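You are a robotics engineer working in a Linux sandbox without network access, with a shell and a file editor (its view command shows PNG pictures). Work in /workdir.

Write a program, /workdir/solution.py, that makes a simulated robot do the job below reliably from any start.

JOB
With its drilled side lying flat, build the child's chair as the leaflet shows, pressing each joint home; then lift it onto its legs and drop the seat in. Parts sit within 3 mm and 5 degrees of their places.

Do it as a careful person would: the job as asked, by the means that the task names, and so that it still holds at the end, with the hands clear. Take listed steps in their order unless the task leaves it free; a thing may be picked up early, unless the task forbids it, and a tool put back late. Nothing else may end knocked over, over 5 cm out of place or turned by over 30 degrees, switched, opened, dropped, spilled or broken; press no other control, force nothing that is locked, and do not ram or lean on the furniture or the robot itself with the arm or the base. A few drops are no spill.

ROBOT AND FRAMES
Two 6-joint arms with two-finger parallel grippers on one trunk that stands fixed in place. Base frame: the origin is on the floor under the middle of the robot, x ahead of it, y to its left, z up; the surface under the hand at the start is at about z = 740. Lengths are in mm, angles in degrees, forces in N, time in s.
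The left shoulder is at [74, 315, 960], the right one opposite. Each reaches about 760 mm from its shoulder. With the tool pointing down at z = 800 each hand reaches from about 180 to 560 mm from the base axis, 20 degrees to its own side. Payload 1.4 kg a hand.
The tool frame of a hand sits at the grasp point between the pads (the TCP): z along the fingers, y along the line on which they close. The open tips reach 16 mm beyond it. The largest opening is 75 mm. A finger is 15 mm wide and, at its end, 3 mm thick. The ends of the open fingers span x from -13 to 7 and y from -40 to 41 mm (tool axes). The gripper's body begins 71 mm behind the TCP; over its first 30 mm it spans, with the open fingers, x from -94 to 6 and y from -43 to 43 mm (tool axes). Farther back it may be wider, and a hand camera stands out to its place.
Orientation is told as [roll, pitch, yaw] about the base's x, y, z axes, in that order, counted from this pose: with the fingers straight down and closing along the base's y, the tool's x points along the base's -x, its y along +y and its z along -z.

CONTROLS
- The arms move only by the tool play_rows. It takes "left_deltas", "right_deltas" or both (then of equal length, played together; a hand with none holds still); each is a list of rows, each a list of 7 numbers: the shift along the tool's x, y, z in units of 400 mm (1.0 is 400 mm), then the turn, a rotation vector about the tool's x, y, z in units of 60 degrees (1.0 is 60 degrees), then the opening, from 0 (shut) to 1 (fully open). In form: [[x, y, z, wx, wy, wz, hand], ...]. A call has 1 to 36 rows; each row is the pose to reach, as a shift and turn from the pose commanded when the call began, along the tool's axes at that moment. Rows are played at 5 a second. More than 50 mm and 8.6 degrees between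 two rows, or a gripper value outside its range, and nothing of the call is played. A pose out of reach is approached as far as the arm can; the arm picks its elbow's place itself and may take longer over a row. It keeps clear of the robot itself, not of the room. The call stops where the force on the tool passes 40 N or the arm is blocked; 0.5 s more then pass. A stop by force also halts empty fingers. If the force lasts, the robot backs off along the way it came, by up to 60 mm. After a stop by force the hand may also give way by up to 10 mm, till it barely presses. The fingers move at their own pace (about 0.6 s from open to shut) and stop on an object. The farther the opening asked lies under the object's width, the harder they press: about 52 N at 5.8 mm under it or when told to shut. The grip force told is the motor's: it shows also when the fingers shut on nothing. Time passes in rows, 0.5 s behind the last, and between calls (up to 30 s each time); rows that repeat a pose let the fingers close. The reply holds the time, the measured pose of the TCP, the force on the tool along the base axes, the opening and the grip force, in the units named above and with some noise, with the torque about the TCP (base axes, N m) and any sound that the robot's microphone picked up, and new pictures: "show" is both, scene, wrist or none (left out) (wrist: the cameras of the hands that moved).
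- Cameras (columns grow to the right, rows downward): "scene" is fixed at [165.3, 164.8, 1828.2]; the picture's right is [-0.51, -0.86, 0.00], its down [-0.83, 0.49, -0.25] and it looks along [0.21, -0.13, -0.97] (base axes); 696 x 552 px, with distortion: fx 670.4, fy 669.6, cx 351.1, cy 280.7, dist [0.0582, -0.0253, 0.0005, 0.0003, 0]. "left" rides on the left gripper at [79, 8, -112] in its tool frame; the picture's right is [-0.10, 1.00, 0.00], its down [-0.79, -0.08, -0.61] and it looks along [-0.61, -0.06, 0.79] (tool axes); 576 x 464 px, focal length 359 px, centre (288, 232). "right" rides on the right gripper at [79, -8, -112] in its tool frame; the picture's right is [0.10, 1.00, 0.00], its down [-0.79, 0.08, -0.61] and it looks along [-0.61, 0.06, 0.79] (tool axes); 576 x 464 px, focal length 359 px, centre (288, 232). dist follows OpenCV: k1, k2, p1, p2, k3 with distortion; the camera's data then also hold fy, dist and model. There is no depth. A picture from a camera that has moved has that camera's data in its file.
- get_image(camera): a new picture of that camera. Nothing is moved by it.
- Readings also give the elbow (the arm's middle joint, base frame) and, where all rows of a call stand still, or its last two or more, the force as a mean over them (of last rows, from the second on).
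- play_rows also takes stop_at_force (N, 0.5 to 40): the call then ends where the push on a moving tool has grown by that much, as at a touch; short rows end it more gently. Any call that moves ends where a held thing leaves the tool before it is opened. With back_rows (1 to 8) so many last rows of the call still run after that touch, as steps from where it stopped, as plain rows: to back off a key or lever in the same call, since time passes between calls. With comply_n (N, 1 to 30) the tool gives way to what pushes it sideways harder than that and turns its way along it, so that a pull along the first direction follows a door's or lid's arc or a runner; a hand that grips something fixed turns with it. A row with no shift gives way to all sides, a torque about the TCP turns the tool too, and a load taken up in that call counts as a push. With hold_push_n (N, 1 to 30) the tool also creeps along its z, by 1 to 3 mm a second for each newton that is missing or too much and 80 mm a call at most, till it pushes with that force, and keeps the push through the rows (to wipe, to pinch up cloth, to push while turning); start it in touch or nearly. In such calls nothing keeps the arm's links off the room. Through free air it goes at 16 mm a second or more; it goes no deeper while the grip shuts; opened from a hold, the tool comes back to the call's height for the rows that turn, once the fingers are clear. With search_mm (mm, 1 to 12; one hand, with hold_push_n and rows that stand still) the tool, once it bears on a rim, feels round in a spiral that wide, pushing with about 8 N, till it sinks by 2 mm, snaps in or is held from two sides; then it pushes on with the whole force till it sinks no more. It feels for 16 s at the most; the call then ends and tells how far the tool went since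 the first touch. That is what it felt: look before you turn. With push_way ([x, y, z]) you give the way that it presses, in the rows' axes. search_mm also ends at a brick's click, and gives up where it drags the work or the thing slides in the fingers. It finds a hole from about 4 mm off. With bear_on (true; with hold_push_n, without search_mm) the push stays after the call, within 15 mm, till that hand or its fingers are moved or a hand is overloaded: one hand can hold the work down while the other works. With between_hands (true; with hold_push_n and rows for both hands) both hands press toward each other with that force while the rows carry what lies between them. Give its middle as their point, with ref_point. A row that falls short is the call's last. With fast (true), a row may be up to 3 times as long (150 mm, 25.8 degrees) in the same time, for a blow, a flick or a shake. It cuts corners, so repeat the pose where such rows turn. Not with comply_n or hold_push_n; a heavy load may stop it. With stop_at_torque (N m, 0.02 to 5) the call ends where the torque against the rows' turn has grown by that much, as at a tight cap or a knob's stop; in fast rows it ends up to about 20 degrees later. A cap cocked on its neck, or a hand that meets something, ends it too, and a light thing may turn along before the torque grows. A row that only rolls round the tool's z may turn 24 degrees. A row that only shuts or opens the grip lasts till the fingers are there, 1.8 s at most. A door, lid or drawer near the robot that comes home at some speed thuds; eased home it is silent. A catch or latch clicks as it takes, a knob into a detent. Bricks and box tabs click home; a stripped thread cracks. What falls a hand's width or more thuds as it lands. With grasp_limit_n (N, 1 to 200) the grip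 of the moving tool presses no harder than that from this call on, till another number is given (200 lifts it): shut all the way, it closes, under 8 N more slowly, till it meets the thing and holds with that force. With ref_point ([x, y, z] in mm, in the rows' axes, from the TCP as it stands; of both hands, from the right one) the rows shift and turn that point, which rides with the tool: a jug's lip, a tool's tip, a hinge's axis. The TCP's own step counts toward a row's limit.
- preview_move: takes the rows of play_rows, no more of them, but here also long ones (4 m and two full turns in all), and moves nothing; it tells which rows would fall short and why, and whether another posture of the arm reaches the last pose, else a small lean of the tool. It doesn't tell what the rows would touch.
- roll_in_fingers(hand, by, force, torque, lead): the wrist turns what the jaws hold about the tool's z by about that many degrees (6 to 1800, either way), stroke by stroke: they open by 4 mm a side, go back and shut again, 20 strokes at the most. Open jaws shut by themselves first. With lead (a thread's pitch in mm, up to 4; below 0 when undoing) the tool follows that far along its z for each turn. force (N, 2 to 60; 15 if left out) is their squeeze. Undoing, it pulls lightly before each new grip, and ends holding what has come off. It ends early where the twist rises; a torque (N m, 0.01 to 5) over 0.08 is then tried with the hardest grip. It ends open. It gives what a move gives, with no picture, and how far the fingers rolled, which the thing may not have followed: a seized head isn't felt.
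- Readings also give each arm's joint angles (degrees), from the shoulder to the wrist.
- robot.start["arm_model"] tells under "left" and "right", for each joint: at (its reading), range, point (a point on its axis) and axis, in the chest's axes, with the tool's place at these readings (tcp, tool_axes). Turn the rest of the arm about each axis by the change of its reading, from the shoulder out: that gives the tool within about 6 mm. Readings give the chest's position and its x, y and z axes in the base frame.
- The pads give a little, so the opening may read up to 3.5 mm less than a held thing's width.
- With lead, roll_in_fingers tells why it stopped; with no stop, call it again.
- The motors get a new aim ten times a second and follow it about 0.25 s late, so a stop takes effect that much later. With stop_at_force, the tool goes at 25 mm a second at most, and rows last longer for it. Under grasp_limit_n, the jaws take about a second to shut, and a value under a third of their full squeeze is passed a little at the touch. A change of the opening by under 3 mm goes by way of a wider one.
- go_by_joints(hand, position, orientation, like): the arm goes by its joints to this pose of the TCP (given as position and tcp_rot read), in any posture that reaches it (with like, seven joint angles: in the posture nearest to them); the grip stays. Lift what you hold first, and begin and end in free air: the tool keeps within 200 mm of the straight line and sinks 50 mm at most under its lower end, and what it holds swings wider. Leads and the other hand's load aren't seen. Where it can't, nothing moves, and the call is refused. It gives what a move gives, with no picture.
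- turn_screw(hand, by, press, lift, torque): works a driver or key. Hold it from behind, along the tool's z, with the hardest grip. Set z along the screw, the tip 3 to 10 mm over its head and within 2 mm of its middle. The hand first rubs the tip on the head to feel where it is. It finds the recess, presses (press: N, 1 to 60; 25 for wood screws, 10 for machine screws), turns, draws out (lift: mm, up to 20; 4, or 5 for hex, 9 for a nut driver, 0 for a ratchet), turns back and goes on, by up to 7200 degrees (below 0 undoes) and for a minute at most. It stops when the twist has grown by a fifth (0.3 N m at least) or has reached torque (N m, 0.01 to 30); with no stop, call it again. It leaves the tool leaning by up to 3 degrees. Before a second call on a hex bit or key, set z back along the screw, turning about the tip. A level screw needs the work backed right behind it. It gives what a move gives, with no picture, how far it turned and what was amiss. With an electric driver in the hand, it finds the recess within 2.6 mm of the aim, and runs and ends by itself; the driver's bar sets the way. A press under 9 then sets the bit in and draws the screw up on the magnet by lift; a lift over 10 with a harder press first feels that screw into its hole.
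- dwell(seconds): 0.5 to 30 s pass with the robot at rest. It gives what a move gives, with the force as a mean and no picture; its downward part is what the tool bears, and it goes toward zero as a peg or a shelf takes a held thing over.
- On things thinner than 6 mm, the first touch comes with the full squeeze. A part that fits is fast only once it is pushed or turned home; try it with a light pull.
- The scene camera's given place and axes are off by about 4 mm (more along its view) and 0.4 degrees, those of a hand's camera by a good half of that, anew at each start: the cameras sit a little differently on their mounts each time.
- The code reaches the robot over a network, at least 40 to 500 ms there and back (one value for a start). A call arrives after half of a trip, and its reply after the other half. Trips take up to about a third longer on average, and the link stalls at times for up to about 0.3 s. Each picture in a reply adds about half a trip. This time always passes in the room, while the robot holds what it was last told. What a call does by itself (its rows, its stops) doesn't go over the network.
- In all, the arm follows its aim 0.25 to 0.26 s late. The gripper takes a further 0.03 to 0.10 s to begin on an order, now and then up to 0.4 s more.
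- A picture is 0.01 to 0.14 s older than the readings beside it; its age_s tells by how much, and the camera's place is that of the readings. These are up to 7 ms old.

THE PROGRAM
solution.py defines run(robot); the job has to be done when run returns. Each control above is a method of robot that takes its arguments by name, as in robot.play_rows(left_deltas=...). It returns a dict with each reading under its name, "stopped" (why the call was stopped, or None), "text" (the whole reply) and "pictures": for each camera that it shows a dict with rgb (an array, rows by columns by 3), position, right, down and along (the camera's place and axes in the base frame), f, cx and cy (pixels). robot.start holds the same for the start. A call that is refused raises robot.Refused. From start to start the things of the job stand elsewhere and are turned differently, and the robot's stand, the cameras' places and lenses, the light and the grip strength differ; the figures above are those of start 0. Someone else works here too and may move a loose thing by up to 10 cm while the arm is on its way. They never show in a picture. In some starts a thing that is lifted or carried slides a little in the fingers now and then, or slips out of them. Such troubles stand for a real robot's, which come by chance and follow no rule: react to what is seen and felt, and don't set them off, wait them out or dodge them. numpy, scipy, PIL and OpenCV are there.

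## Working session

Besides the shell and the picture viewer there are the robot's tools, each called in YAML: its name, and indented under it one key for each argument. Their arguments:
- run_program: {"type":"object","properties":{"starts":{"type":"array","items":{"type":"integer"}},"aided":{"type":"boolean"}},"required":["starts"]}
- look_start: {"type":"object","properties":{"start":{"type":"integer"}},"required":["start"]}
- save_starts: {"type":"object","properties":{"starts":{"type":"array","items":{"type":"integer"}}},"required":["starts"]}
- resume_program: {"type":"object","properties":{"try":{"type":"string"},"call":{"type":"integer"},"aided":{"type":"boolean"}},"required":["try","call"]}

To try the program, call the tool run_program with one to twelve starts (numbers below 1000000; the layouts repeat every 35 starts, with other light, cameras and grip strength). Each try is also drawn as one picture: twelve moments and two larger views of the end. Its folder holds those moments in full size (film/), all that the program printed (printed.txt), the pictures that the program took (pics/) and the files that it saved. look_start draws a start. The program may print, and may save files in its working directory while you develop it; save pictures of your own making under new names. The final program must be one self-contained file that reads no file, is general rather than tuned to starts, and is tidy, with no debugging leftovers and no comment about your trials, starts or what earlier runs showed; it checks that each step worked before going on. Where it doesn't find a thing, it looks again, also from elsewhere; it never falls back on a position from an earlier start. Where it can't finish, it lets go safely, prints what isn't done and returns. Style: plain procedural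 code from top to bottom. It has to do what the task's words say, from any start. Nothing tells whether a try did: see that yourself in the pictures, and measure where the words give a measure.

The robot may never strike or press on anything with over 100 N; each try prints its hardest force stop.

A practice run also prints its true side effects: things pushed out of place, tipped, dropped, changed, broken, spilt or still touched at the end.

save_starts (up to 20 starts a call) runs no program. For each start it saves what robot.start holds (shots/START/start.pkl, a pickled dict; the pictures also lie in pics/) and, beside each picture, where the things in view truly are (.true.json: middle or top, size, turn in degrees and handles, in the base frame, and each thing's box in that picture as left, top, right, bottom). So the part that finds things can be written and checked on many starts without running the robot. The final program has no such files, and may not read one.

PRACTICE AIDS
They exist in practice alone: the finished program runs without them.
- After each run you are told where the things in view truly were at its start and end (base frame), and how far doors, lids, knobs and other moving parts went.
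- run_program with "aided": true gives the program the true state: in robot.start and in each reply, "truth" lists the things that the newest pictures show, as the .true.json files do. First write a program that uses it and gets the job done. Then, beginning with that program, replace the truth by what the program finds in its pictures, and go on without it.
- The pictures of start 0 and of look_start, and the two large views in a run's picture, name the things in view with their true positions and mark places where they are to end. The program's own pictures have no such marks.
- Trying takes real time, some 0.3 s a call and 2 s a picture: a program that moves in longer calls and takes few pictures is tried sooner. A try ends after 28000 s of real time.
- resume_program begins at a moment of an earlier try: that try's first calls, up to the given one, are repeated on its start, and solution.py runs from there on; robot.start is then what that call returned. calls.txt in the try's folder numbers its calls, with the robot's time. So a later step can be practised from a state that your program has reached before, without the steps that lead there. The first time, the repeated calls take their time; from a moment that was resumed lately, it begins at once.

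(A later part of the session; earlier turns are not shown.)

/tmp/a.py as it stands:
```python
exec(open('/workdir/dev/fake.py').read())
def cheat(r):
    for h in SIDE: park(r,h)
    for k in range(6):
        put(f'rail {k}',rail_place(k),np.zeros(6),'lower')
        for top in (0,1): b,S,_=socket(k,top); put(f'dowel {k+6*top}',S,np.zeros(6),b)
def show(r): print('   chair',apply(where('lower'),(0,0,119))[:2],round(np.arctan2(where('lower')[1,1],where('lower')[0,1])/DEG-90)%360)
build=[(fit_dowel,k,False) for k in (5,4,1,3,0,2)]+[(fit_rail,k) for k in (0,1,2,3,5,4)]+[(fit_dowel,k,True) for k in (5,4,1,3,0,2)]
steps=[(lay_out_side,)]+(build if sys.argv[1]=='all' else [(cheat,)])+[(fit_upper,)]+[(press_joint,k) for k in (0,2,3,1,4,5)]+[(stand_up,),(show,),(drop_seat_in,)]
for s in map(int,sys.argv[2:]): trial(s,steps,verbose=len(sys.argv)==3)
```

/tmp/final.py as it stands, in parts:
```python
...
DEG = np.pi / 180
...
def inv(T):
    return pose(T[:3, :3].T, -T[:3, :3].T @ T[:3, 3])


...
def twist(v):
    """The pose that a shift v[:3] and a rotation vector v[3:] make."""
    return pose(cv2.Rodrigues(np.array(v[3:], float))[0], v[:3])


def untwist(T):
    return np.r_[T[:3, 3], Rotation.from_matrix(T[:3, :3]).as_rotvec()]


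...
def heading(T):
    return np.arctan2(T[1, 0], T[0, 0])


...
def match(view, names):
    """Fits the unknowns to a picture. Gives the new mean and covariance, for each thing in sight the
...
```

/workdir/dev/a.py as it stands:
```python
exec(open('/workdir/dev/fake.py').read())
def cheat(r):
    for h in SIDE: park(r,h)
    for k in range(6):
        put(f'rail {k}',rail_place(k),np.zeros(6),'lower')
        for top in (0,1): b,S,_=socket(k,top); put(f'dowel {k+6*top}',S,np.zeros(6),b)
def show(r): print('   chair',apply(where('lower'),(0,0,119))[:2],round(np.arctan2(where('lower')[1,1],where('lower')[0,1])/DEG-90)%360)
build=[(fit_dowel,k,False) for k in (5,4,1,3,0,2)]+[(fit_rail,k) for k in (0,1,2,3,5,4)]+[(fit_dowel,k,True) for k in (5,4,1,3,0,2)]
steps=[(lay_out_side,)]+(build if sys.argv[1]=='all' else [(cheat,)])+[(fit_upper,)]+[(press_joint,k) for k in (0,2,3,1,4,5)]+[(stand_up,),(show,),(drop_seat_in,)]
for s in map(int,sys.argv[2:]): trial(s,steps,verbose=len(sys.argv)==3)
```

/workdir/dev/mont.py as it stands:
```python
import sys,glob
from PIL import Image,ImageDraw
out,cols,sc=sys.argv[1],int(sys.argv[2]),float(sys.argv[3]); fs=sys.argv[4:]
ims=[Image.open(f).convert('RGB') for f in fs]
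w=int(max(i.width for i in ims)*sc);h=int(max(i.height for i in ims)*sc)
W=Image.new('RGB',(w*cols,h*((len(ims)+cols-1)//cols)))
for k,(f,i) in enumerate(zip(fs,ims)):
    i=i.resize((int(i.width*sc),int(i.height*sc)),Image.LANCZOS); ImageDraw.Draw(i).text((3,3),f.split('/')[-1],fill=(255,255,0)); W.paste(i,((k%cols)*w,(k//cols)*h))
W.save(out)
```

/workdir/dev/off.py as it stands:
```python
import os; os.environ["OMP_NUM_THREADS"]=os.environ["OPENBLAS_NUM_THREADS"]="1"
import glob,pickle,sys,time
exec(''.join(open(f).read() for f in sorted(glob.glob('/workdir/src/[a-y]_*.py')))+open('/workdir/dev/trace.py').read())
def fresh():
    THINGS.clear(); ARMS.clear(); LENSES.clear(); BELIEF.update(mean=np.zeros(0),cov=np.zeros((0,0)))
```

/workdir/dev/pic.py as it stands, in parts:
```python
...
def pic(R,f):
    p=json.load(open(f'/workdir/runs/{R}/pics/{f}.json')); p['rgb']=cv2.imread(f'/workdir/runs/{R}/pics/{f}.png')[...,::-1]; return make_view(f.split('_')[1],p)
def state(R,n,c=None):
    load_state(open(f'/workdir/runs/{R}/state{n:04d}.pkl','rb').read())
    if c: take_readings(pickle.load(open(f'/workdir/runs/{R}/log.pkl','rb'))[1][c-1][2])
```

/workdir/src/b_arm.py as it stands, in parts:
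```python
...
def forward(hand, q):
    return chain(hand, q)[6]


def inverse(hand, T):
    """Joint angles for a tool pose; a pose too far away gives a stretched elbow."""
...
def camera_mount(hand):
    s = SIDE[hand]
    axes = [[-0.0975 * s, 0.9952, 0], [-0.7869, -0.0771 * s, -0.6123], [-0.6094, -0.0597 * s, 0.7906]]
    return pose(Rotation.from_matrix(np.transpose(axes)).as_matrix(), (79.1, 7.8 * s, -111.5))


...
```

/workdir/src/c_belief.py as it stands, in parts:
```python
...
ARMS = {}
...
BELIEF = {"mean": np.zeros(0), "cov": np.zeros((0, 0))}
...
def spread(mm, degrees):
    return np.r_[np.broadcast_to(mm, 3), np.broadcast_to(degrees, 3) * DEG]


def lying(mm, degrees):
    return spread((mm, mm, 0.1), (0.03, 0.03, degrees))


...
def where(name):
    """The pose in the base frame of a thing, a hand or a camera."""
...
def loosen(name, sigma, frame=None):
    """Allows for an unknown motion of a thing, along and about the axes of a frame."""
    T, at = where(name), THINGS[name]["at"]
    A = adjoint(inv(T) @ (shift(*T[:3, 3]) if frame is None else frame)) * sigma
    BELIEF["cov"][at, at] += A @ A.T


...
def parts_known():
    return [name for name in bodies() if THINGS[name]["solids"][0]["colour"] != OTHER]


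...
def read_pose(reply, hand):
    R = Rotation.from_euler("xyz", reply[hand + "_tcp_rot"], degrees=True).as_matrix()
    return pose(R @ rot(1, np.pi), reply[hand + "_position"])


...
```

```bash
cd /workdir && cat dev/trace.py dev/pic.py dev/sub.py; grep -h "found again" runs/02*/notes.txt | cut -c1-200 | head -30
```

```text
import pickle as _pk, time as _time
DEV={'n':0,'log':[],'draw':True,'out':None,'t':0}
np.set_printoptions(precision=2,suppress=True,linewidth=220)
def note(*a):
    if DEV['out'] is None: DEV['out']=open('notes.txt','w',buffering=1)
    print(f"[{DEV['t']:.0f}s c{len(DEV['log'])}]",*[(round(float(x),2) if isinstance(x,(float,np.floating)) else x) for x in a],file=DEV['out'])
def trace_view(view,shares):
    DEV['n']+=1
    note('  view',DEV['n'],view['camera'],len(shares),' '.join(f'{k}:{v:.2f}' for k,v in shares.items() if (v<.7 and THINGS[k]['parent']!='tray') or THINGS[k]['parent'] in ARMS))
    if not DEV['draw']: return
    names=[n for n in bodies() if THINGS[n]['solids'][0]['colour']!=OTHER]
    im=cv2.resize((255*(view['rgb']/255)**.7).astype('u1'),None,fx=1.5,fy=1.5,interpolation=cv2.INTER_CUBIC)[...,::-1].copy()
    if names:
        l=outline(view,names)
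        if len(l['X']):
            t,g=find_edges(view,l['pixels'],l['normals'],l['kind'],3)
            for p,ok in zip(l['pixels'],g&(abs(t)<1.5)): cv2.circle(im,tuple(int(x) for x in (((p+.5)*1.5-.5)*16)),14,(0,255,0) if ok else (0,0,255),-1,cv2.LINE_AA,4)
    cv2.imwrite(f"v{DEV['n']:03d}_{view['camera']}.jpg",im,[cv2.IMWRITE_JPEG_QUALITY,85])
def dump_state():
    return _pk.dumps(({k:{a:b for a,b in v.items() if a!='solids'} for k,v in THINGS.items()},{k:solid_key(v['solids']) for k,v in THINGS.items()},ARMS,LENSES,BELIEF,globals().get('JOB')))
def _named(): return dict(FRAME=FRAME,DOWEL=DOWEL,TRAY=TRAY,SEAT=SEAT,TRUNK=TRUNK,SEAT_STAND=SEAT_STAND,**{f'R{w}':v for w,v in RAILS.items()})
def solid_key(s):
    for k,v in _named().items():
        if s is v: return k
    return s
def load_state(b):
    t,s,a,l,be,j=_pk.loads(b); THINGS.clear(); THINGS.update(t); ARMS.update({h:dict({'adrift':False},**v) for h,v in a.items()}); LENSES.update(l); BELIEF.update(be)
    if j is not None: JOB.update(j)
    for k in t: THINGS[k]['solids']=_named()[s[k]] if isinstance(s[k],str) else s[k]
def checkpoint(tag=''):
    note('CHECKPOINT',tag); open(f"state{len(DEV['log']):04d}.pkl",'wb').write(dump_state())
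class Logged:
    def __init__(s,r): s.r=r; s.start=r.start; s.Refused=r.Refused
    def __getattr__(s,k):
        def f(**kw):
            r=getattr(s.r,k)(**kw); DEV['t']=r.get('time',DEV['t']); DEV['log'].append((k,kw,{a:b for a,b in r.items() if a!='pictures'}))
            if r.get('truth'): DEV['truth']=r['truth']
            ex=[l for l in r['text'].split('\n') if not l.startswith(('time','left_','right_','chest','left joints','right joints','stops so far'))]
            if ex and k!='get_image': note('   >>',' | '.join(ex))
            return r
        return f
def truth(name):
    T=where(name); key={'dowel':'dowel','lower':'left side','upper':'right side','seat':'drop-in','tray':'zzz'}.get(name.split()[0]) or {36:'pine',18:'thin',48:'wide'}[RAIL_WIDTHS[int(name[-1])]]
    c=[t for t in DEV.get('truth',[]) if key in t['name']]
    if not c: return '|-'
    t=min(c,key=lambda t:np.linalg.norm(t['centre']-T[:3,3]))
    if np.linalg.norm(t['centre']-T[:3,3])>30 and ' ' in name: return '|-'
    return f"|{name} T{[int(x) for x in t['centre']]} y{t['yaw']:.0f} t{t['tilt']} d{(T[:3,3]-t['centre']).round(1)}"
def resume(robot,path):
    load_state(open('/workdir/runs/'+path,'rb').read()); take_readings(robot.start)
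exec(open('/workdir/dev/off.py').read())
import json
os.makedirs('/tmp/t5',exist_ok=True); os.chdir('/tmp/t5')
def pic(R,f):
    p=json.load(open(f'/workdir/runs/{R}/pics/{f}.json')); p['rgb']=cv2.imread(f'/workdir/runs/{R}/pics/{f}.png')[...,::-1]; return make_view(f.split('_')[1],p)
def state(R,n,c=None):
    load_state(open(f'/workdir/runs/{R}/state{n:04d}.pkl','rb').read())
    if c: take_readings(pickle.load(open(f'/workdir/runs/{R}/log.pkl','rb'))[1][c-1][2])
def sub(f,a,b):
    f='/workdir/'+(f if '.' in f else f'src/{f}.py'); s=open(f).read(); assert s.count(a)==1,(f,a,s.count(a)); open(f,'w').write(s.replace(a,b))
def between(f,a,b,new):
    f='/workdir/'+(f if '.' in f else f'src/{f}.py'); s=open(f).read(); assert s.count(a)==1,(f,a,s.count(a)); i=s.index(a); j=s.index(b,i+1) if b else len(s); open(f,'w').write(s[:i]+new+s[j:])
[198s c46] found again lower True [400.18 -79.67 748.89] [399.36 -79.84 748.99] |lower T[403, -80, 749] y-91 t0 d[-3.6  0.2 -0. ]
[817s c228] found again rail 5 True [ 380.93 -551.33  763.85] [ 378.88 -552.35  764.  ] |-
[844s c235] found again rail 5 True [ 380.5  -551.22  763.99] [ 379.72 -552.16  764.  ] |-
[254s c76] found again lower True [401.13  30.59 748.96] [400.14  30.31 748.99] |lower T[400, 30, 749] y-90 t0 d[ 0.1  0.3 -0. ]
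[652s c215] found again rail 2 True [ 313.87 -491.75  748.98] [ 389.6  -496.39  749.  ] |rail 2 T[389, -496, 749] y-79 t90 d[ 0.6 -0.4  0. ]
[1084s c355] found again rail 4 True [ 424.84 -393.48  763.87] [ 424.73 -393.66  764.  ] |rail 4 T[424, -393, 764] y-87 t90 d[ 0.7 -0.7 -0. ]
[1110s c361] found again rail 4 True [ 424.85 -393.45  764.  ] [ 424.7  -392.76  764.  ] |rail 4 T[424, -393, 764] y-87 t90 d[0.7 0.2 0. ]
[1141s c368] found again rail 4 False [ 424.79 -393.5   764.  ] [ 424.91 -393.02  764.  ] |rail 4 T[424, -393, 764] y-87 t90 d[ 0.9 -0.   0. ]
[1152s c370] found again rail 4 True [ 424.79 -393.5   764.  ] [ 424.62 -393.54  763.99] |rail 4 T[424, -393, 764] y-87 t90 d[ 0.6 -0.5 -0. ]
[186s c44] found again lower True [383.13 -29.51 748.98] [382.7  -30.27 749.04] |lower T[384, -28, 749] y-90 t0 d[-1.3 -2.3  0. ]
[655s c195] found again rail 2 True [ 383.25 -556.74  749.02] [ 479.97 -539.31  749.  ] |rail 2 T[484, -536, 749] y-75 t90 d[-4.  -3.3 -0. ]
[743s c219] found again rail 5 True [ 413.23 -395.9   763.89] [ 412.15 -396.05  764.  ] |-
[838s c244] found again lower True [380.91 -27.24 749.23] [380.96 -27.01 748.99] |lower T[382, -26, 749] y-89 t0 d[-1. -1. -0.]
[898s c262] found again rail 5 True [ 412.99 -395.85  763.95] [ 412.62 -395.83  764.  ] |rail 5 T[416, -394, 764] y-95 t90 d[-3.4 -1.8  0. ]
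[923s c269] found again rail 5 True [ 413.12 -395.84  763.99] [ 412.19 -395.8   764.  ] |rail 5 T[416, -394, 764] y-95 t90 d[-3.8 -1.8  0. ]
[213s c62] found again lower True [381.23  20.13 748.91] [380.76  20.22 749.  ] |lower T[377, 26, 749] y-90 t0 d[ 3.8 -5.8 -0. ]
[718s c221] found again lower True [381.04 -22.85 749.05] [380.89 -22.72 749.  ] |lower T[381, -21, 749] y-90 t0 d[-0.1 -1.7  0. ]
[1561s c491] found again lower True [331.68 -14.86 749.01] [331.79 -14.86 748.98] |lower T[332, -14, 749] y-21 t0 d[-0.2 -0.9 -0. ]
[1630s c497] found again lower True [331.93 -14.89 748.97] [332.56 -15.19 749.03] |lower T[332, -14, 749] y-21 t0 d[ 0.6 -1.2  0. ]
[1696s c503] found again lower True [331.91 -14.89 749.02] [332.3  -14.95 749.02] |lower T[332, -14, 749] y-21 t0 d[ 0.3 -1.   0. ]
[1767s c510] found again lower True [332.03 -15.04 749.01] [331.81 -15.52 748.98] |lower T[332, -14, 749] y-21 t0 d[-0.2 -1.5 -0. ]
[824s c268] found again lower True [374.05  67.11 749.04] [373.91  67.36 749.  ] |lower T[375, 66, 749] y-87 t0 d[-1.1  1.4 -0. ]
[852s c273] found again lower True [374.03  67.13 748.98] [374.12  67.29 749.01] |lower T[375, 66, 749] y-87 t0 d[-0.9  1.3  0. ]
[1922s c579] found again lower True [415.11 -88.08 749.33] [415.24 -88.23 749.  ] |lower T[420, -96, 749] y-87 t0 d[-4.8  7.8 -0. ]
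[2171s c561] found again tray True [493.42 332.12 740.14] [495.33 331.95 740.  ] |-
[640s c205] found again rail 4 True [ 435.96 -455.17  763.49] [ 434.63 -454.88  764.  ] |-
[926s c257] found again lower True [ 436.6  -139.37  748.93] [ 436.85 -139.65  748.99] |lower T[440, -138, 749] y-98 t0 d[-3.2 -1.6 -0. ]
[936s c259] found again seat True [ 623.02 -431.46  809.1 ] [ 623.35 -430.68  808.99] |seat T[625, -430, 797] y-90 t0 d[-1.6 -0.7 12. ]
[1244s c347] found again lower True [ 435.45 -140.75  749.09] [ 435.53 -140.56  748.98] |lower T[439, -139, 749] y-98 t0 d[-3.5 -1.6 -0. ]
[1522s c431] found again upper True [439.48 123.79 748.99] [439.42 123.8  748.98] |upper T[444, 125, 749] y-90 t0 d[-4.6 -1.2 -0. ]
```

```bash
cd /workdir && for v in 131 218; do grep -n -B9 -A5 -E "view $v |v$v" runs/024_start43/notes.txt | cut -c1-260; echo ......; done
```

```text
411-[843s c237]   view 127 right 4 
412-[846s c238] ease right [-0.1  -0.75  0.19] [-0.04  0.02 -0.11  0.08  0.04  0.1 ] bias [ 0.1  -0.04  0.12 -0.17  0.12 -0.06] F [ 2.  -1.1 -1.1]
413-[846s c238]   view 128 right 4 
414-[846s c238] doubt [1.14 0.15 0.21]
415-[850s c239] ease right [-0.45 -0.55 -0.15] [-0.07  0.05 -0.1   0.17  0.05  0.11] bias [ 0.11 -0.05  0.13 -0.19  0.11 -0.08] F [ 3.5 -2.9 -3.3]
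416-[851s c240] grasped rail 4 17.4 |-
417-[854s c241]   view 129 right 4 rail 4:0.99
418-[854s c241] lifted |- [ 374.3  -499.31  810.78] [ 0.3  0.1 -3.2] (array([-0.42, -0.16, -0.36]), np.float64(1.026432))
419-[866s c243]   view 130 right 7 rail 4:0.69
420:[874s c244]   view 131 left 8 seat:0.15 lower:0.06 rail 4:0.93 rail 0:0.52 rail 3:0.56 dowel 1:0.33
421-[874s c244] SETBACK fit_rail (4,) lower is not where it was
422-[874s c244] CHECKPOINT setback
423-[895s c248]   view 132 right 4 rail 4:0.90
424-[895s c248] hover [-41.26  -0.09  -0.65  -0.37   0.45   1.14] |-
425-[898s c249] ease right [1.48 1.02 0.89] [ 0.19 -0.11 -0.03 -0.07  0.04  0.2 ] bias [ 0.02  0.01  0.15 -0.16  0.09 -0.18] F [-1.  -0.9 -3.1]
......
716-[1477s c420] entered [ 1.02 -0.59 16.38] |dowel 10 T[425, -42, 989] y-96 t0 d[-3.3 -1.7 -0.4]
717-[1480s c421] ease left [ 0.95 -0.42  1.05] [ 0.08  0.15 -0.43  0.1   0.02 -0.05] bias [-0.56 -0.16  0.37 -0.31  0.07  0.  ] F [-2.9  2.8 -0.9]
718-[1480s c421] entered [ 1.04 -0.4  -0.56] |dowel 10 T[425, -42, 972] y-96 t0 d[-3.2 -1.5 -0.3]
719-[1483s c422] press 8 [0.04 0.19 6.19] [415.07 -41.34 992.94]
720-[1489s c425]   view 217 left 10 dowel 10:0.65
721-[1489s c425] placed 0.65 |dowel 10 T[425, -42, 971] y-96 t0 d[-4.3 -0.9  1.1] |lower T[440, -141, 749] y-97 t0 d[-3.6 -1.   0.2]
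722-[1489s c425] CHECKPOINT fit_dowel
723-[1489s c425] STEP fit_dowel (2, True)
724-[1489s c425] plan dowel 11 left 0.78 [ 0.42  0.   -0.91] [-3.38  0.   25.25] [-7. 48. 80. 20.  4.  7.] [-52.  18.  80.  51.   2.   1.]
725:[1496s c426]   view 218 left 3 upper:0.05 tray:0.35
726-[1500s c427] ease left [-0.72  0.08 -0.41] [ 0.13  0.13 -0.29  0.31  0.18 -0.03] bias [-0.54  0.04  0.21 -0.36  0.09  0.07] F [ 4.4 -1.3 -1.4]
727-[1500s c427]   view 219 left 3 tray:0.13
728-[1500s c427] SETBACK fit_dowel (2, True) dowel 11 is not where it was
729-[1500s c427] CHECKPOINT setback
730-[1500s c427] REVIEW ['upper', 'tray']
......
```

```bash
cd /workdir && sed -n 1,40p dev/off.py; ls runs/024_start43/pics | sed -n '1,6p'; python3 - <<'F'
import pickle,numpy as np
np.set_printoptions(precision=2,suppress=True,linewidth=200)
s,log=pickle.load(open('/workdir/runs/024_start43/log.pkl','rb'))
for c in (243,244,245,425,426,427,428):
    k,kw,r=log[c-1]
    d=kw.get('left_deltas') or kw.get('right_deltas')
    print(c,k,[x for x in kw],len(d),r['time'],r['left_position'],r['left_tcp_rot'],r['left_joint angles'])
    if 'left_deltas' in kw: print((np.array(d)[-5:,:6]*[400,400,400,60,60,60]))
F
grep -n -E "^(243|244|426|427) " runs/024_start43/calls.txt | cut -c1-200; head -3 runs/024_start43/calls.txt | cut -c1-200
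```

```text
import os; os.environ["OMP_NUM_THREADS"]=os.environ["OPENBLAS_NUM_THREADS"]="1"
import glob,pickle,sys,time
exec(''.join(open(f).read() for f in sorted(glob.glob('/workdir/src/[a-y]_*.py')))+open('/workdir/dev/trace.py').read())
def fresh():
    THINGS.clear(); ARMS.clear(); LENSES.clear(); BELIEF.update(mean=np.zeros(0),cov=np.zeros((0,0)))
000_left.json
000_left.png
000_right.json
000_right.png
000_scene.json
000_scene.png
243 play_rows ['show', 'right_deltas'] 12 866.0 [184.1, 515.2, 1186.3] [-0.2, -50.5, 60.3] [-60.1, -25.0, 0.0, 85.2, 69.4, 89.9, 0.1]
244 play_rows ['show', 'left_deltas'] 31 874.4 [383.4, -146.7, 992.9] [-6.4, -35.0, -52.6] [52.1, 45.3, 0.0, 42.7, 57.1, 83.3, -0.4]
[[ 415.76 -467.21 -254.6    77.39   18.78   87.69]
 [ 427.15 -482.96 -253.62   79.83   16.49   85.64]
 [ 438.57 -496.69 -251.51   82.29   14.12   83.47]
 [ 442.73 -501.15 -250.45   83.2    13.23   82.64]
 [ 442.73 -501.15 -250.45   83.2    13.23   82.64]]
245 play_rows ['show', 'right_deltas'] 7 877.2 [383.5, -146.3, 994.1] [-6.4, -35.1, -52.6] [52.1, 44.9, 0.0, 43.2, 56.8, 83.3, -0.4]
425 play_rows ['show', 'left_deltas'] 8 1489.0 [389.1, -48.5, 1050.6] [-4.8, -39.9, -18.5] [49.7, 22.0, 0.0, 68.0, 52.3, 105.0, 24.3]
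[[ -3.44  -1.74 -27.95   0.09   0.07  -0.11]
 [ -4.3   -2.17 -34.94   0.11   0.09  -0.14]
 [ -5.16  -2.61 -41.93   0.13   0.11  -0.17]
 [ -6.02  -3.04 -48.92   0.15   0.12  -0.2 ]
 [ -6.02  -3.04 -48.92   0.15   0.12  -0.2 ]]
426 play_rows ['show', 'left_deltas'] 19 1495.7 [564.3, 230.3, 830.6] [-0.2, -29.3, -15.1] [7.1, 42.0, 0.0, 83.8, 25.2, 86.0, -6.9]
[[ 12.58 338.37 140.58  -6.49  12.11  -3.06]
 [ 40.04 339.87 166.45  -6.77  10.18  -2.78]
 [ 60.52 339.57 179.34  -6.94   8.95  -2.6 ]
 [ 68.66 339.22 183.37  -7.01   8.5   -2.54]
 [ 68.66 339.22 183.37  -7.01   8.5   -2.54]]
427 play_rows ['show', 'left_deltas'] 11 1500.4 [558.8, 233.0, 823.7] [-0.1, -31.1, -13.2] [7.0, 40.1, 0.0, 89.4, 19.5, 86.7, -5.3]
[[19.47 -6.38 12.94 -0.12 -0.38 -2.11]
 [22.64  5.12 18.68 -1.56  0.9  -1.6 ]
 [19.73 -5.38 13.45 -0.25 -0.27 -2.07]
 [22.2   3.62 17.94 -1.37  0.73 -1.67]
 [21.08 -0.38 15.97 -0.88  0.28 -1.85]]
428 play_rows ['show', 'left_deltas'] 18 1505.6 [184.5, 513.8, 1189.2] [0.2, -50.2, 59.2] [-60.1, -24.5, 0.0, 83.8, 70.4, 89.5, -0.5]
[[ 115.74  236.88 -442.64  -36.42  -13.08  -45.22]
 [ 138.76  225.42 -477.34  -40.31  -14.11  -49.  ]
 [ 161.68  207.78 -509.46  -44.46  -15.12  -52.86]
 [ 175.9   193.23 -528.19  -47.27  -15.76  -55.37]
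 [ 181.1   187.12 -534.77  -48.35  -16.    -56.32]]
243:243 866.0 s play_rows
244:244 874.4 s play_rows
426:426 1495.7 s play_rows
427:427 1500.4 s play_rows
1 2.6 s play_rows
2 6.0 s play_rows
3 10.5 s play_rows
```

```bash
cd /workdir && ls runs/024_start43/*.pkl | tr '\n' ' ' | sed 's#runs/024_start43/##g'; cat > /tmp/d7.py <<'F'
exec(open('/workdir/dev/pic.py').read())
R='024_start43'
log=pickle.load(open(f'/workdir/runs/{R}/log.pkl','rb'))[1]
def find(c,cam):
    r=log[c-1][2]; best=[]
    for f in glob.glob(f'/workdir/runs/{R}/pics/*_{cam}.json'):
        p=json.load(open(f)); T=read_pose(r,cam)@camera_mount(cam)
        best.append((np.linalg.norm(T[:3,3]-p['position'])+100*np.linalg.norm(T[:3,2]-p['along']),os.path.basename(f)[:-5],p.get('age_s')))
    return sorted(best)[:2]
for c in (244,425,426,427): print(c,find(c,'left'))
F
python3 /tmp/d7.py; ls runs/024_start43/pics | wc -l; ls runs/024_start43/pics | tail -3
```

```text
log.pkl state0008.pkl state0023.pkl state0037.pkl state0053.pkl state0067.pkl state0081.pkl state0094.pkl state0123.pkl state0150.pkl state0181.pkl state0208.pkl state0236.pkl state0244.pkl state0286.pkl state0324.pkl state0343.pkl state0391.pkl state0410.pkl state0425.pkl state0427.pkl state0461.pkl state0467.pkl state0477.pkl state0482.pkl state0516.pkl state0544.pkl state0559.pkl state0567.pkl state0575.pkl state0577.pkl survey.pkl 244 [(np.float64(0.7628020019985617), '285_left', 0.035), (np.float64(82.1780852702892), '310_left', 0.054)]
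425 [(np.float64(0.713607998847426), '475_left', 0.056), (np.float64(26.692596717687852), '469_left', 0.051)]
426 [(np.float64(0.9517997219048135), '476_left', 0.052), (np.float64(16.517412429464695), '484_left', 0.026)]
427 [(np.float64(0.867692259001719), '477_left', 0.029), (np.float64(18.15741474405185), '476_left', 0.052)]
600
629_right.png
630_scene.json
630_scene.png
```

```bash
cd /workdir && cat > /tmp/d7.py <<'F'
exec(open('/workdir/dev/pic.py').read())
R='024_start43'
for c,f in ((426,'476_left'),(427,'477_left')):
  for extra in (0,0,0,0.5,0.5):
    state(R,425,c)
    loosen('tray',lying(3,1))
    if extra:
        at=ARMS['left']['at']; last=slice(at.stop-6,at.stop); BELIEF['cov'][last,last]+=np.eye(6)*(extra*DEG)**2
    v=pic(R,f); T0=where('tray'); C0=where('left camera')
    names=parts_known()
    m,cov,sh,rough=match(v,names)
    BELIEF['mean']=m
    print(c,extra,{k:round(float(x),2) for k,x in sh.items()},rough,untwist(inv(T0)@where('tray'))/spread(1,1),'cam',untwist(inv(C0)@where('left camera'))/spread(1,1))
state(R,425); print(where('tray')[:3,3],heading(where('tray'))/DEG)
for n in (8,94,391,410,427,461): state(R,n); print(n,where('tray')[:3,3],heading(where('tray'))/DEG, BELIEF['mean'][ARMS['left']['at']].reshape(5,6)[[0,1,3]].ravel()/DEG)
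F
python3 /tmp/d7.py
```

```text
426 0 {'upper': 0.05, 'tray': 0.35, 'dowel 11': 0.59} ['tray', 'dowel 11'] [-16.31   4.11  -0.08   0.01   0.     0.79] cam [ 0.15  1.02  0.75 -0.39  0.02 -0.02]
426 0 {'upper': 0.05, 'tray': 0.35, 'dowel 11': 0.59} ['tray', 'dowel 11'] [-16.31   4.11  -0.08   0.01   0.     0.8 ] cam [ 0.15  1.02  0.75 -0.39  0.02 -0.02]
426 0 {'upper': 0.05, 'tray': 0.35, 'dowel 11': 0.59} ['tray', 'dowel 11'] [-16.33   4.11  -0.08   0.01   0.     0.79] cam [ 0.15  1.02  0.75 -0.39  0.02 -0.01]
426 0.5 {'upper': 1.0, 'tray': 0.73, 'dowel 11': 0.53} ['upper', 'tray', 'dowel 11'] [-1.83 -0.17  0.04 -0.01 -0.01  0.41] cam [ 0.26  4.73  6.12 -1.94  0.45  0.03]
426 0.5 {'upper': 1.0, 'tray': 0.73, 'dowel 11': 0.53} ['upper', 'tray', 'dowel 11'] [-1.83 -0.17  0.04 -0.01 -0.01  0.41] cam [ 0.26  4.73  6.12 -1.94  0.45  0.03]
427 0 {'upper': 1.0, 'tray': 0.75, 'dowel 11': 0.58} ['tray', 'dowel 11'] [ 0.    0.    0.15 -0.03 -0.   -0.25] cam [-0.12 -0.34  0.11  0.04  0.01  0.  ]
427 0 {'upper': 1.0, 'tray': 0.75, 'dowel 11': 0.58} ['tray', 'dowel 11'] [ 0.    0.    0.15 -0.03 -0.   -0.26] cam [-0.12 -0.34  0.11  0.04  0.01  0.  ]
427 0 {'upper': 1.0, 'tray': 0.75, 'dowel 11': 0.58} ['tray', 'dowel 11'] [ 0.    0.    0.15 -0.02 -0.   -0.26] cam [-0.12 -0.34  0.11  0.04  0.01  0.  ]
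427 0.5 {'upper': 1.0, 'tray': 0.82, 'dowel 11': 0.5} ['upper', 'tray', 'dowel 11'] [-0.38 -0.81  0.02 -0.   -0.01  0.09] cam [-0.65 -1.23  1.74 -0.08 -0.05 -0.16]
427 0.5 {'upper': 1.0, 'tray': 0.82, 'dowel 11': 0.5} ['upper', 'tray', 'dowel 11'] [-0.38 -0.81  0.02 -0.   -0.01  0.09] cam [-0.65 -1.23  1.74 -0.08 -0.05 -0.17]
[540.6  179.31 740.14] 0.20150457049796575
8 [539.04 177.3  740.  ] 0.19745829569663803 [-0.05  0.31  0.35  5.47 -0.9  -0.33  0.    0.03  0.01  0.25  0.06 -0.   -0.02  0.04  0.02  0.03  0.    0.1 ]
94 [539.81 178.87 739.78] 0.029567024127321505 [-0.    0.61  0.08  6.1  -0.61 -0.19  0.    0.02  0.03  0.26  0.07 -0.   -0.02 -0.01 -0.13 -0.17 -0.04  0.08]
391 [540.02 179.71 739.77] 0.09424143654986612 [ 0.06  0.4  -0.26  6.02 -0.56 -0.18  0.    0.02  0.08  0.28  0.25  0.13  0.    0.04 -0.02 -0.14 -0.31  0.03]
410 [540.1  179.96 739.8 ] -0.09727366359544111 [ 0.06  0.37 -0.25  6.   -0.56 -0.18  0.    0.03  0.08  0.31  0.24  0.13  0.01  0.01 -0.03 -0.13 -0.33  0.02]
427 [522.89 182.87 740.09] 2.2681320270388396 [ 0.05  0.34 -0.27  5.97 -0.57 -0.18  0.    0.04  0.08  0.33  0.26  0.14 -0.   -0.04 -0.02 -0.11 -0.34  0.02]
461 [540.02 179.73 740.17] 0.3571399338806503 [ 0.07  0.35 -0.25  6.06 -0.59 -0.17  0.    0.04  0.08  0.25  0.31  0.15  0.   -0.08 -0.05 -0.12 -0.33  0.02]
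```

```bash
cd /workdir && cat > /tmp/d8.py <<'F'
import glob,json,cv2,numpy as np,sys
np.set_printoptions(precision=1,suppress=True,linewidth=200)
for R in sorted(glob.glob('/workdir/runs/024_*')):
  for cam in ('left','right'):
    fs=sorted(glob.glob(f'{R}/pics/*_{cam}.json')); P=[json.load(open(f)) for f in fs]; out=[]
    for i in range(1,len(fs)-1):
        a,b,c=P[i-1],P[i],P[i+1]
        if np.linalg.norm(np.subtract(a['position'],b['position']))>60 and np.linalg.norm(np.subtract(c['position'],b['position']))<3:
            A,B=(cv2.GaussianBlur(cv2.imread(f[:-4]+'png',0),(0,0),1.5) for f in fs[i:i+2])
            pts=cv2.goodFeaturesToTrack(A[:300],60,0.02,15)
            if pts is None: continue
            q,st,er=cv2.calcOpticalFlowPyrLK(A,B,pts,None,winSize=(25,25),maxLevel=3)
            ok=(st[:,0]==1)&(er[:,0]<np.median(er)+.1)
            d=np.median((q-pts)[ok,0],axis=0)
            X=np.array(b['position'])+300*np.array(b['along'])-c['position']
            e=c['f']*np.array([X@c['right'],X@c['down']])/(X@c['along'])
            out.append(np.linalg.norm(d-e))
    print(R[-11:],cam,np.array(out))
F
python3 /tmp/d8.py
```

```text
024_start37 left [0.2 0.2 0.2 0.1 1.5 0. ]
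024_start37 right [0.2 0.1 1.5]
024_start41 left [0.4 0. ]
024_start41 right [1.]
024_start43 left [1.2 0.1 0.2 0.5 0.4 0.1]
024_start43 right [ 0.1  0.1 21.8]
024_start46 left []
024_start46 right []
024_start48 left [0.3 0.1 0.1 1.3 0.1]
024_start48 right [ 0.6 21.5]
024_start50 left [0.7 0.  0.2 0.3 0.1 0.  0.1]
024_start50 right [0.2]
024_start52 left [0.1 0.1 0.7 1.4 0.  0.1]
024_start52 right [ 0.9  0.1 15.9]
024_start55 left [1.2 0.1 0.2]
024_start55 right []
```

```bash
cd /workdir && cat > /tmp/d7.py <<'F'
exec(open('/workdir/dev/pic.py').read())
R='024_start43'
for c,f in ((244,'285_left'),):
  for extra in (0,0,0.5,0.5):
    state(R,244,c)
    if extra:
        at=ARMS['left']['at']; last=slice(at.stop-6,at.stop); BELIEF['cov'][last,last]+=np.eye(6)*(extra*DEG)**2
    v=pic(R,f); T0=where('lower'); C0=where('left camera')
    names=parts_known()
    m,cov,sh,rough=match(v,names)
    BELIEF['mean']=m
    print(c,extra,{k:round(float(x),2) for k,x in sh.items()},rough,untwist(inv(T0)@where('lower'))/spread(1,1),'cam',untwist(inv(C0)@where('left camera'))/spread(1,1), m[ARMS['left']['at']][-6:]/DEG)
log=pickle.load(open(f'/workdir/runs/{R}/log.pkl','rb'))[1]
for c in (244,245,426,427): 
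    r=log[c-1][2]; print(c,r['left_force'],r['left_ft_torque'],inverse('left',read_pose(r,'left'))/DEG)
state(R,425); a=ARMS['left']['aim']; d=np.array(log[425][1]['left_deltas'])
for row in d: print(inverse('left',forward('left',a)@twist(row[:6]*spread(400,60)))/DEG)
F
python3 /tmp/d7.py; python3 dev/mont.py v/m.png 3 1 runs/024_start43/pics/{285,476,477}_left.png
```

```text
244 0 {'seat': 0.12, 'lower': 0.03, 'rail 4': 0.94, 'rail 5': 0.97, 'rail 0': 0.52, 'rail 1': 0.8, 'rail 3': 0.67, 'dowel 1': 0.29} [] [ 0.04 -0.04  0.04  0.01  0.03  0.02] cam [ 0.1   0.15  0.17 -0.11 -0.01  0.05] [ 0.01 -0.06 -0.14 -0.85 -0.14  0.16]
244 0 {'seat': 0.12, 'lower': 0.03, 'rail 4': 0.94, 'rail 5': 0.97, 'rail 0': 0.52, 'rail 1': 0.8, 'rail 3': 0.67, 'dowel 1': 0.29} [] [ 0.04 -0.04  0.04  0.01  0.03  0.02] cam [ 0.1   0.15  0.17 -0.11 -0.01  0.05] [ 0.01 -0.06 -0.14 -0.85 -0.14  0.16]
244 0.5 {'seat': 0.91, 'lower': 1.0, 'rail 4': 0.59, 'rail 5': 0.98, 'rail 0': 0.76, 'rail 1': 0.99, 'rail 3': 0.92, 'dowel 1': 1.0} ['seat', 'lower', 'rail 4', 'rail 5', 'rail 0', 'rail 1', 'rail 3', 'dowel 1'] [ 0.11 -0.02  0.05  0.03  0.02  0.06] cam [-0.51  5.96 -3.81 -1.11  0.05  0.02] [ 0.03 -1.06 -0.18 -0.82 -0.05  0.03]
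244 0.5 {'seat': 0.91, 'lower': 1.0, 'rail 4': 0.59, 'rail 5': 0.98, 'rail 0': 0.76, 'rail 1': 0.99, 'rail 3': 0.92, 'dowel 1': 1.0} ['seat', 'lower', 'rail 4', 'rail 5', 'rail 0', 'rail 1', 'rail 3', 'dowel 1'] [ 0.12 -0.02  0.05  0.03  0.02  0.06] cam [-0.5   5.95 -3.78 -1.11  0.05  0.02] [ 0.03 -1.05 -0.18 -0.82 -0.05  0.03]
244 [9.1, -10.4, 4.7] [0.08, 0.04, 0.03] [-52.12  45.19  42.91  56.95   6.68   0.4 ]
245 [8.4, -11.8, 4.6] [0.1, 0.08, 0.03] [-52.08  45.04  42.93  56.98   6.7    0.43]
426 [7.1, -2.3, -2.5] [0.02, 0.11, 0.07] [-7.13 42.01 83.71 25.24  4.09  6.96]
427 [4.4, -1.3, -1.4] [-0.04, -0.07, -0.05] [-7.03 40.12 89.4  19.54  3.28  5.29]
[-49.28  22.37  66.86  53.26 -14.56 -23.65]
[-46.11  24.8   63.72  55.24 -13.08 -21.23]
[-41.14  28.16  58.51  58.93 -10.84 -17.54]
[-36.2   31.43  53.3   62.68  -8.64 -13.89]
[-31.31  34.68  48.12  66.41  -6.44 -10.27]
[-26.44  37.91  42.98  70.11  -4.26  -6.67]
[-21.59  41.13  37.86  73.79  -2.09  -3.08]
[-16.75  44.34  32.74  77.47   0.08   0.5 ]
[-11.91  47.55  27.63  81.15   2.24   4.08]
[-8.81 49.6  24.36 83.51  3.63  6.37]
[-7.65 50.37 23.13 84.39  4.15  7.23]
[-7.65 49.86 26.09 81.5   4.15  7.23]
[-7.65 48.46 34.1  73.68  4.15  7.23]
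[-7.65 46.23 46.93 61.15  4.15  7.23]
[-7.65 43.96 59.99 48.4   4.15  7.23]
[-7.65 41.68 73.07 35.62  4.15  7.23]
[-7.65 40.23 81.37 27.52  4.15  7.23]
[-7.65 39.7  84.45 24.51  4.15  7.23]
[-7.65 39.7  84.45 24.51  4.15  7.23]
```

View /workdir/v/m.png

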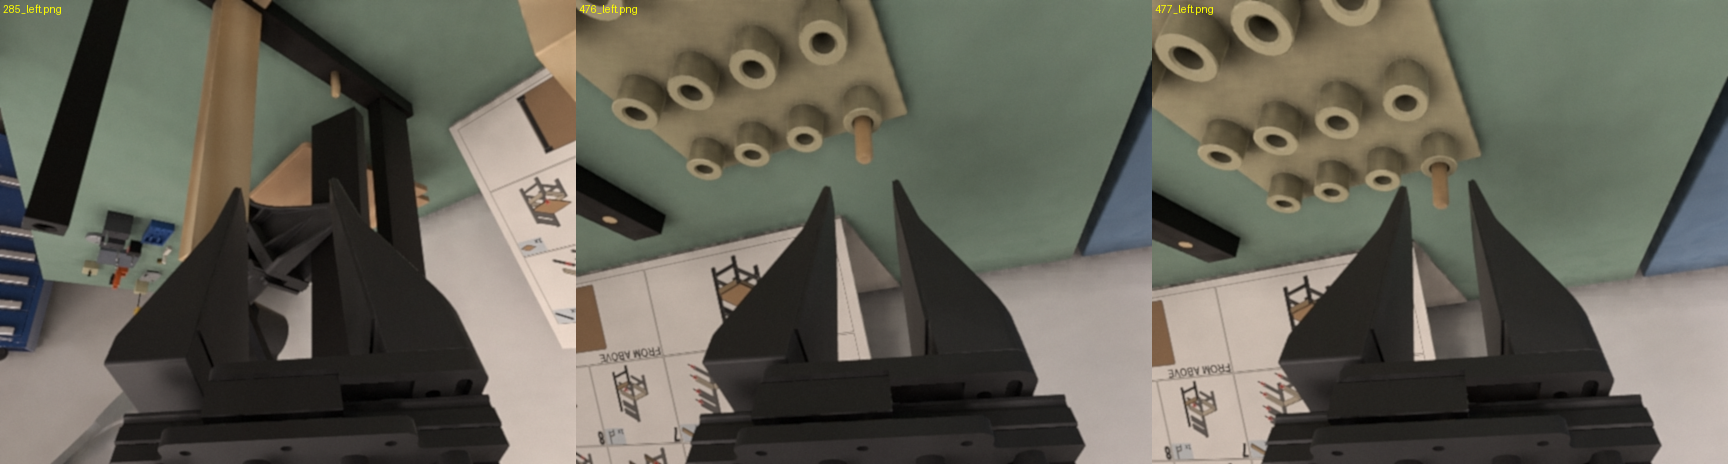

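```bash
cd /workdir && python3 - <<'F'
import pickle,numpy as np,json
s,log=pickle.load(open('/workdir/runs/024_start43/log.pkl','rb'))
for k,kw,r in log:
    if k=='get_image': print(r); break
print(log[425][2]['text'])
print(json.load(open('/workdir/runs/024_start43/pics/476_left.json')))
F
grep -n "travel(" src/*.py | cut -c1-200; sed -n 1,80p dev/fake.py | head -70; cat /tmp/all.sh
```

```text
{'stopped': None, 'text': 'taken', 'taken': '', 'truth': [{'name': 'left side frame', 'centre': [440.0, -138.0, 749.0], 'size': [220.0, 400.0, 18.0], 'yaw': -98.0, 'tilt': 0, 'foot_top_z': [740.0, 758.0]}, {'name': 'chair dowel', 'centre': [313.0, -218.0, 764.0], 'size': [8.0, 8.0, 40.0], 'yaw': -158.0, 'tilt': 0, 'foot_top_z': [744.0, 784.0]}, {'name': 'chair dowel', 'centre': [400.0, -229.0, 764.0], 'size': [8.0, 8.0, 40.0], 'yaw': -143.0, 'tilt': 0, 'foot_top_z': [744.0, 784.0]}, {'name': 'chair dowel', 'centre': [512.0, -244.0, 764.0], 'size': [8.0, 8.0, 40.0], 'yaw': -143.0, 'tilt': 0, 'foot_top_z': [744.0, 784.0]}, {'name': 'chair dowel', 'centre': [594.0, -255.0, 764.0], 'size': [8.0, 8.0, 40.0], 'yaw': -128.0, 'tilt': 0, 'foot_top_z': [744.0, 784.0]}, {'name': 'chair dowel', 'centre': [544.0, 228.0, 765.0], 'size': [8.0, 8.0, 40.0], 'yaw': -90.0, 'tilt': 0, 'foot_top_z': [745.0, 785.0]}, {'name': 'chair dowel', 'centre': [544.0, 196.0, 765.0], 'size': [8.0, 8.0, 40.0], 'yaw': -90.0, 'tilt': 0, 'foot_top_z': [745.0, 785.0]}, {'name': 'chair dowel', 'centre': [339.0, -27.0, 764.0], 'size': [8.0, 8.0, 40.0], 'yaw': -127.0, 'tilt': 0, 'foot_top_z': [744.0, 784.0]}, {'name': 'chair dowel', 'centre': [425.0, -39.0, 764.0], 'size': [8.0, 8.0, 40.0], 'yaw': -128.0, 'tilt': 0, 'foot_top_z': [744.0, 784.0]}, {'name': 'chair dowel', 'centre': [589.0, 228.0, 765.0], 'size': [8.0,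 8.0, 40.0], 'yaw': -90.0, 'tilt': 0, 'foot_top_z': [745.0, 785.0]}, {'name': 'chair dowel', 'centre': [589.0, 196.0, 765.0], 'size': [8.0, 8.0, 40.0], 'yaw': -90.0, 'tilt': 0, 'foot_top_z': [745.0, 785.0]}, {'name': 'chair dowel', 'centre': [589.0, 164.0, 765.0], 'size': [8.0, 8.0, 40.0], 'yaw': -90.0, 'tilt': 0, 'foot_top_z': [745.0, 785.0]}, {'name': 'chair dowel', 'centre': [589.0, 132.0, 765.0], 'size': [8.0, 8.0, 40.0], 'yaw': -90.0, 'tilt': 0, 'foot_top_z': [745.0, 785.0]}, {'name': 'drop-in seat', 'centre': [625.0, -430.0, 797.0], 'size': [256.0, 224.0, 23.0], 'yaw': -90.0, 'tilt': 0, 'foot_top_z': [786.0, 809.0]}, {'name': 'pine seat rail', 'centre': [343.0, -305.0, 758.0], 'size': [18.0, 36.0, 220.0], 'yaw': -90.0, 'tilt': 90, 'foot_top_z': [740.0, 776.0]}, {'name': 'pine seat rail', 'centre': [426.0, -38.0, 898.0], 'size': [18.0, 36.0, 220.0], 'yaw': 53.0, 'tilt': 0, 'foot_top_z': [788.0, 1008.0]}]}
time: 1495.7
left_position: [564.3, 230.3, 830.6]
left_tcp_rot: [-0.2, -29.3, -15.1]
left_force: [7.1, -2.3, -2.5]
left_ft_torque: [0.02, 0.11, 0.07]
left_finger_gap: 24.4
left_grip_force: 0.2
left_joint angles: [7.1, 42.0, 0.0, 83.8, 25.2, 86.0, -6.9]
left_elbow: [254.9, 275.9, 1156.1]
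right_position: [183.0, -514.4, 1185.4]
right_tcp_rot: [0.1, -50.0, -60.1]
right_force: [0.0, 0.1, 0.5]
right_ft_torque: [-0.03, -0.02, 0.03]
right_finger_gap: 24.4
right_grip_force: 0.1
right_joint angles: [-60.2, -24.9, 0.0, 85.1, 69.8, 89.8, -0.1]
right_elbow: [14.9, -221.0, 1198.9]
left joints allow a turn about the tool's z of: [110.0, -130.0]
chest position: [-0.0, 0.0, 960.0]
chest axes: [[1.0, 0.0, 0.0], [0.0, 1.0, 0.0], [0.0, 0.0, 1.0]]
{'position': [447.2, 269.6, 888.9], 'right': [0.3426, 0.9384, 0.046], 'down': [0.354, -0.1743, 0.9189], 'along': [0.8703, -0.2984, -0.3919], 'f': 359.1, 'cx': 288.0, 'cy': 232.0, 'age_s': 0.052}
src/e_motion.py:218:def travel(robot, hand, goal, show="none"):
src/e_motion.py:239:        travel(robot, hand, REST[hand])
src/f_look.py:48:    return None if q is None else view_in(travel(robot, hand, q, "wrist"), hand)
src/g_handle.py:146:    reply = travel(robot, hand, joints_for(hand, shift(*way * 50) @ where(name) @ G), "wrist")
src/g_handle.py:240:    reply = travel(robot, hand, joints_for(hand, holding_at(hand, base, S)), "wrist")
src/g_handle.py:316:    reply = travel(robot, hand, joints_for(hand, holding_at(hand, None, shift(0, 0, 38) @ T)), "wrist")
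src/h_build.py:292:    reply = travel(robot, hand, joints_for(hand, tips(yaw, lean, 30)), "wrist")
src/h_build.py:430:    track(view_in(travel(robot, hand, joints_for(hand, tips(28)), "wrist"), hand))
exec(open('/workdir/dev/sim.py').read())
import collections
ROWS=[0]
def play(robot,aims,show='none',**o):
    for h,rows in aims.items():
        a=ARMS[h]; prev=a['aim']
        for q in rows:
            d,an=apart(forward(h,prev),forward(h,q)); prev=q
            assert d<50 and an<8.6*DEG,('step',d,an/DEG)
        a['aim']=q=rows[-1]
        for _ in range(6): q=q+a['aim']-aim_at(h,q)
        a.update(q=q,terms=error_terms(h,q,0),gap=a['opening'] or WIDTH[0]); ROWS[0]+=len(rows)+5
    return {'short':False}
WIDTH=[0]; _grasp=grasp
def grasp(robot,plan,*a): WIDTH[0]=plan.get('width'); return _grasp(robot,plan,*a)
_release=release
def release(*a,**k): r=_release(*a,**k); WIDTH[0]=0; return r
def track(view,names=None): return {n:1 for n in THINGS}
def view_in(r,c): return {'camera':c}
def picture(r,c): return {'camera':c}
def doubt(*a): return np.zeros(3)
_press=press
def press(*a): HEARD.append('snap'); return _press(*a)
import types; FAKE=types.SimpleNamespace(Refused=KeyError)
def checkpoint(t=''): pass
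PLANS=[]
def note(*a):
    if 'plan' in a[0]: PLANS.append(a)
    if a[0]=='way?': PLANS.append(('','x')+a[2:])
def trial(s,steps,seed=0,verbose=False):
    setup(s,seed); PLANS.clear(); ROWS[0]=0; t=time.time(); res='ok'
    try:
        for f,*a in steps: f(None,*a)
    except Mishap as e: res=f'FAIL {f.__name__} {a} {e}'
    fl=lambda p:next((f'{x:.1f}' for x in p if isinstance(x,float)),'')
    print(s,where('lower')[:2,3],res,f'{time.time()-t:.0f}s sim {ROWS[0]/5:.0f}',' '.join(p[1][0]+''.join(x[0].upper() for x in p if isinstance(x,str) and x in SIDE)+fl(p) for p in PLANS),flush=True)
    if verbose:
        for p in PLANS: print('  ',*p)
_route=route
def route(hand,goal,*a):
    try: return _route(hand,goal,*a)
    except Mishap:
        pickle.dump((dump_state(),hand,goal),open(f'/tmp/sim/route{int(time.time()*10)%100000}.pkl','wb')); raise
#!/bin/bash
# all.sh mode layouts...
m=$1; shift; a=(); b=(); i=0; for s in "$@"; do if ((i%2)); then b+=($s); else a+=($s); fi; i=$((i+1)); done
python3 /tmp/a.py $m ${a[@]} > /tmp/o1.txt 2>&1 & python3 /tmp/a.py $m ${b[@]} > /tmp/o2.txt 2>&1; wait; cat /tmp/o1.txt /tmp/o2.txt | sed -E 's/ j[LR]0\.[0-9]//g'
```

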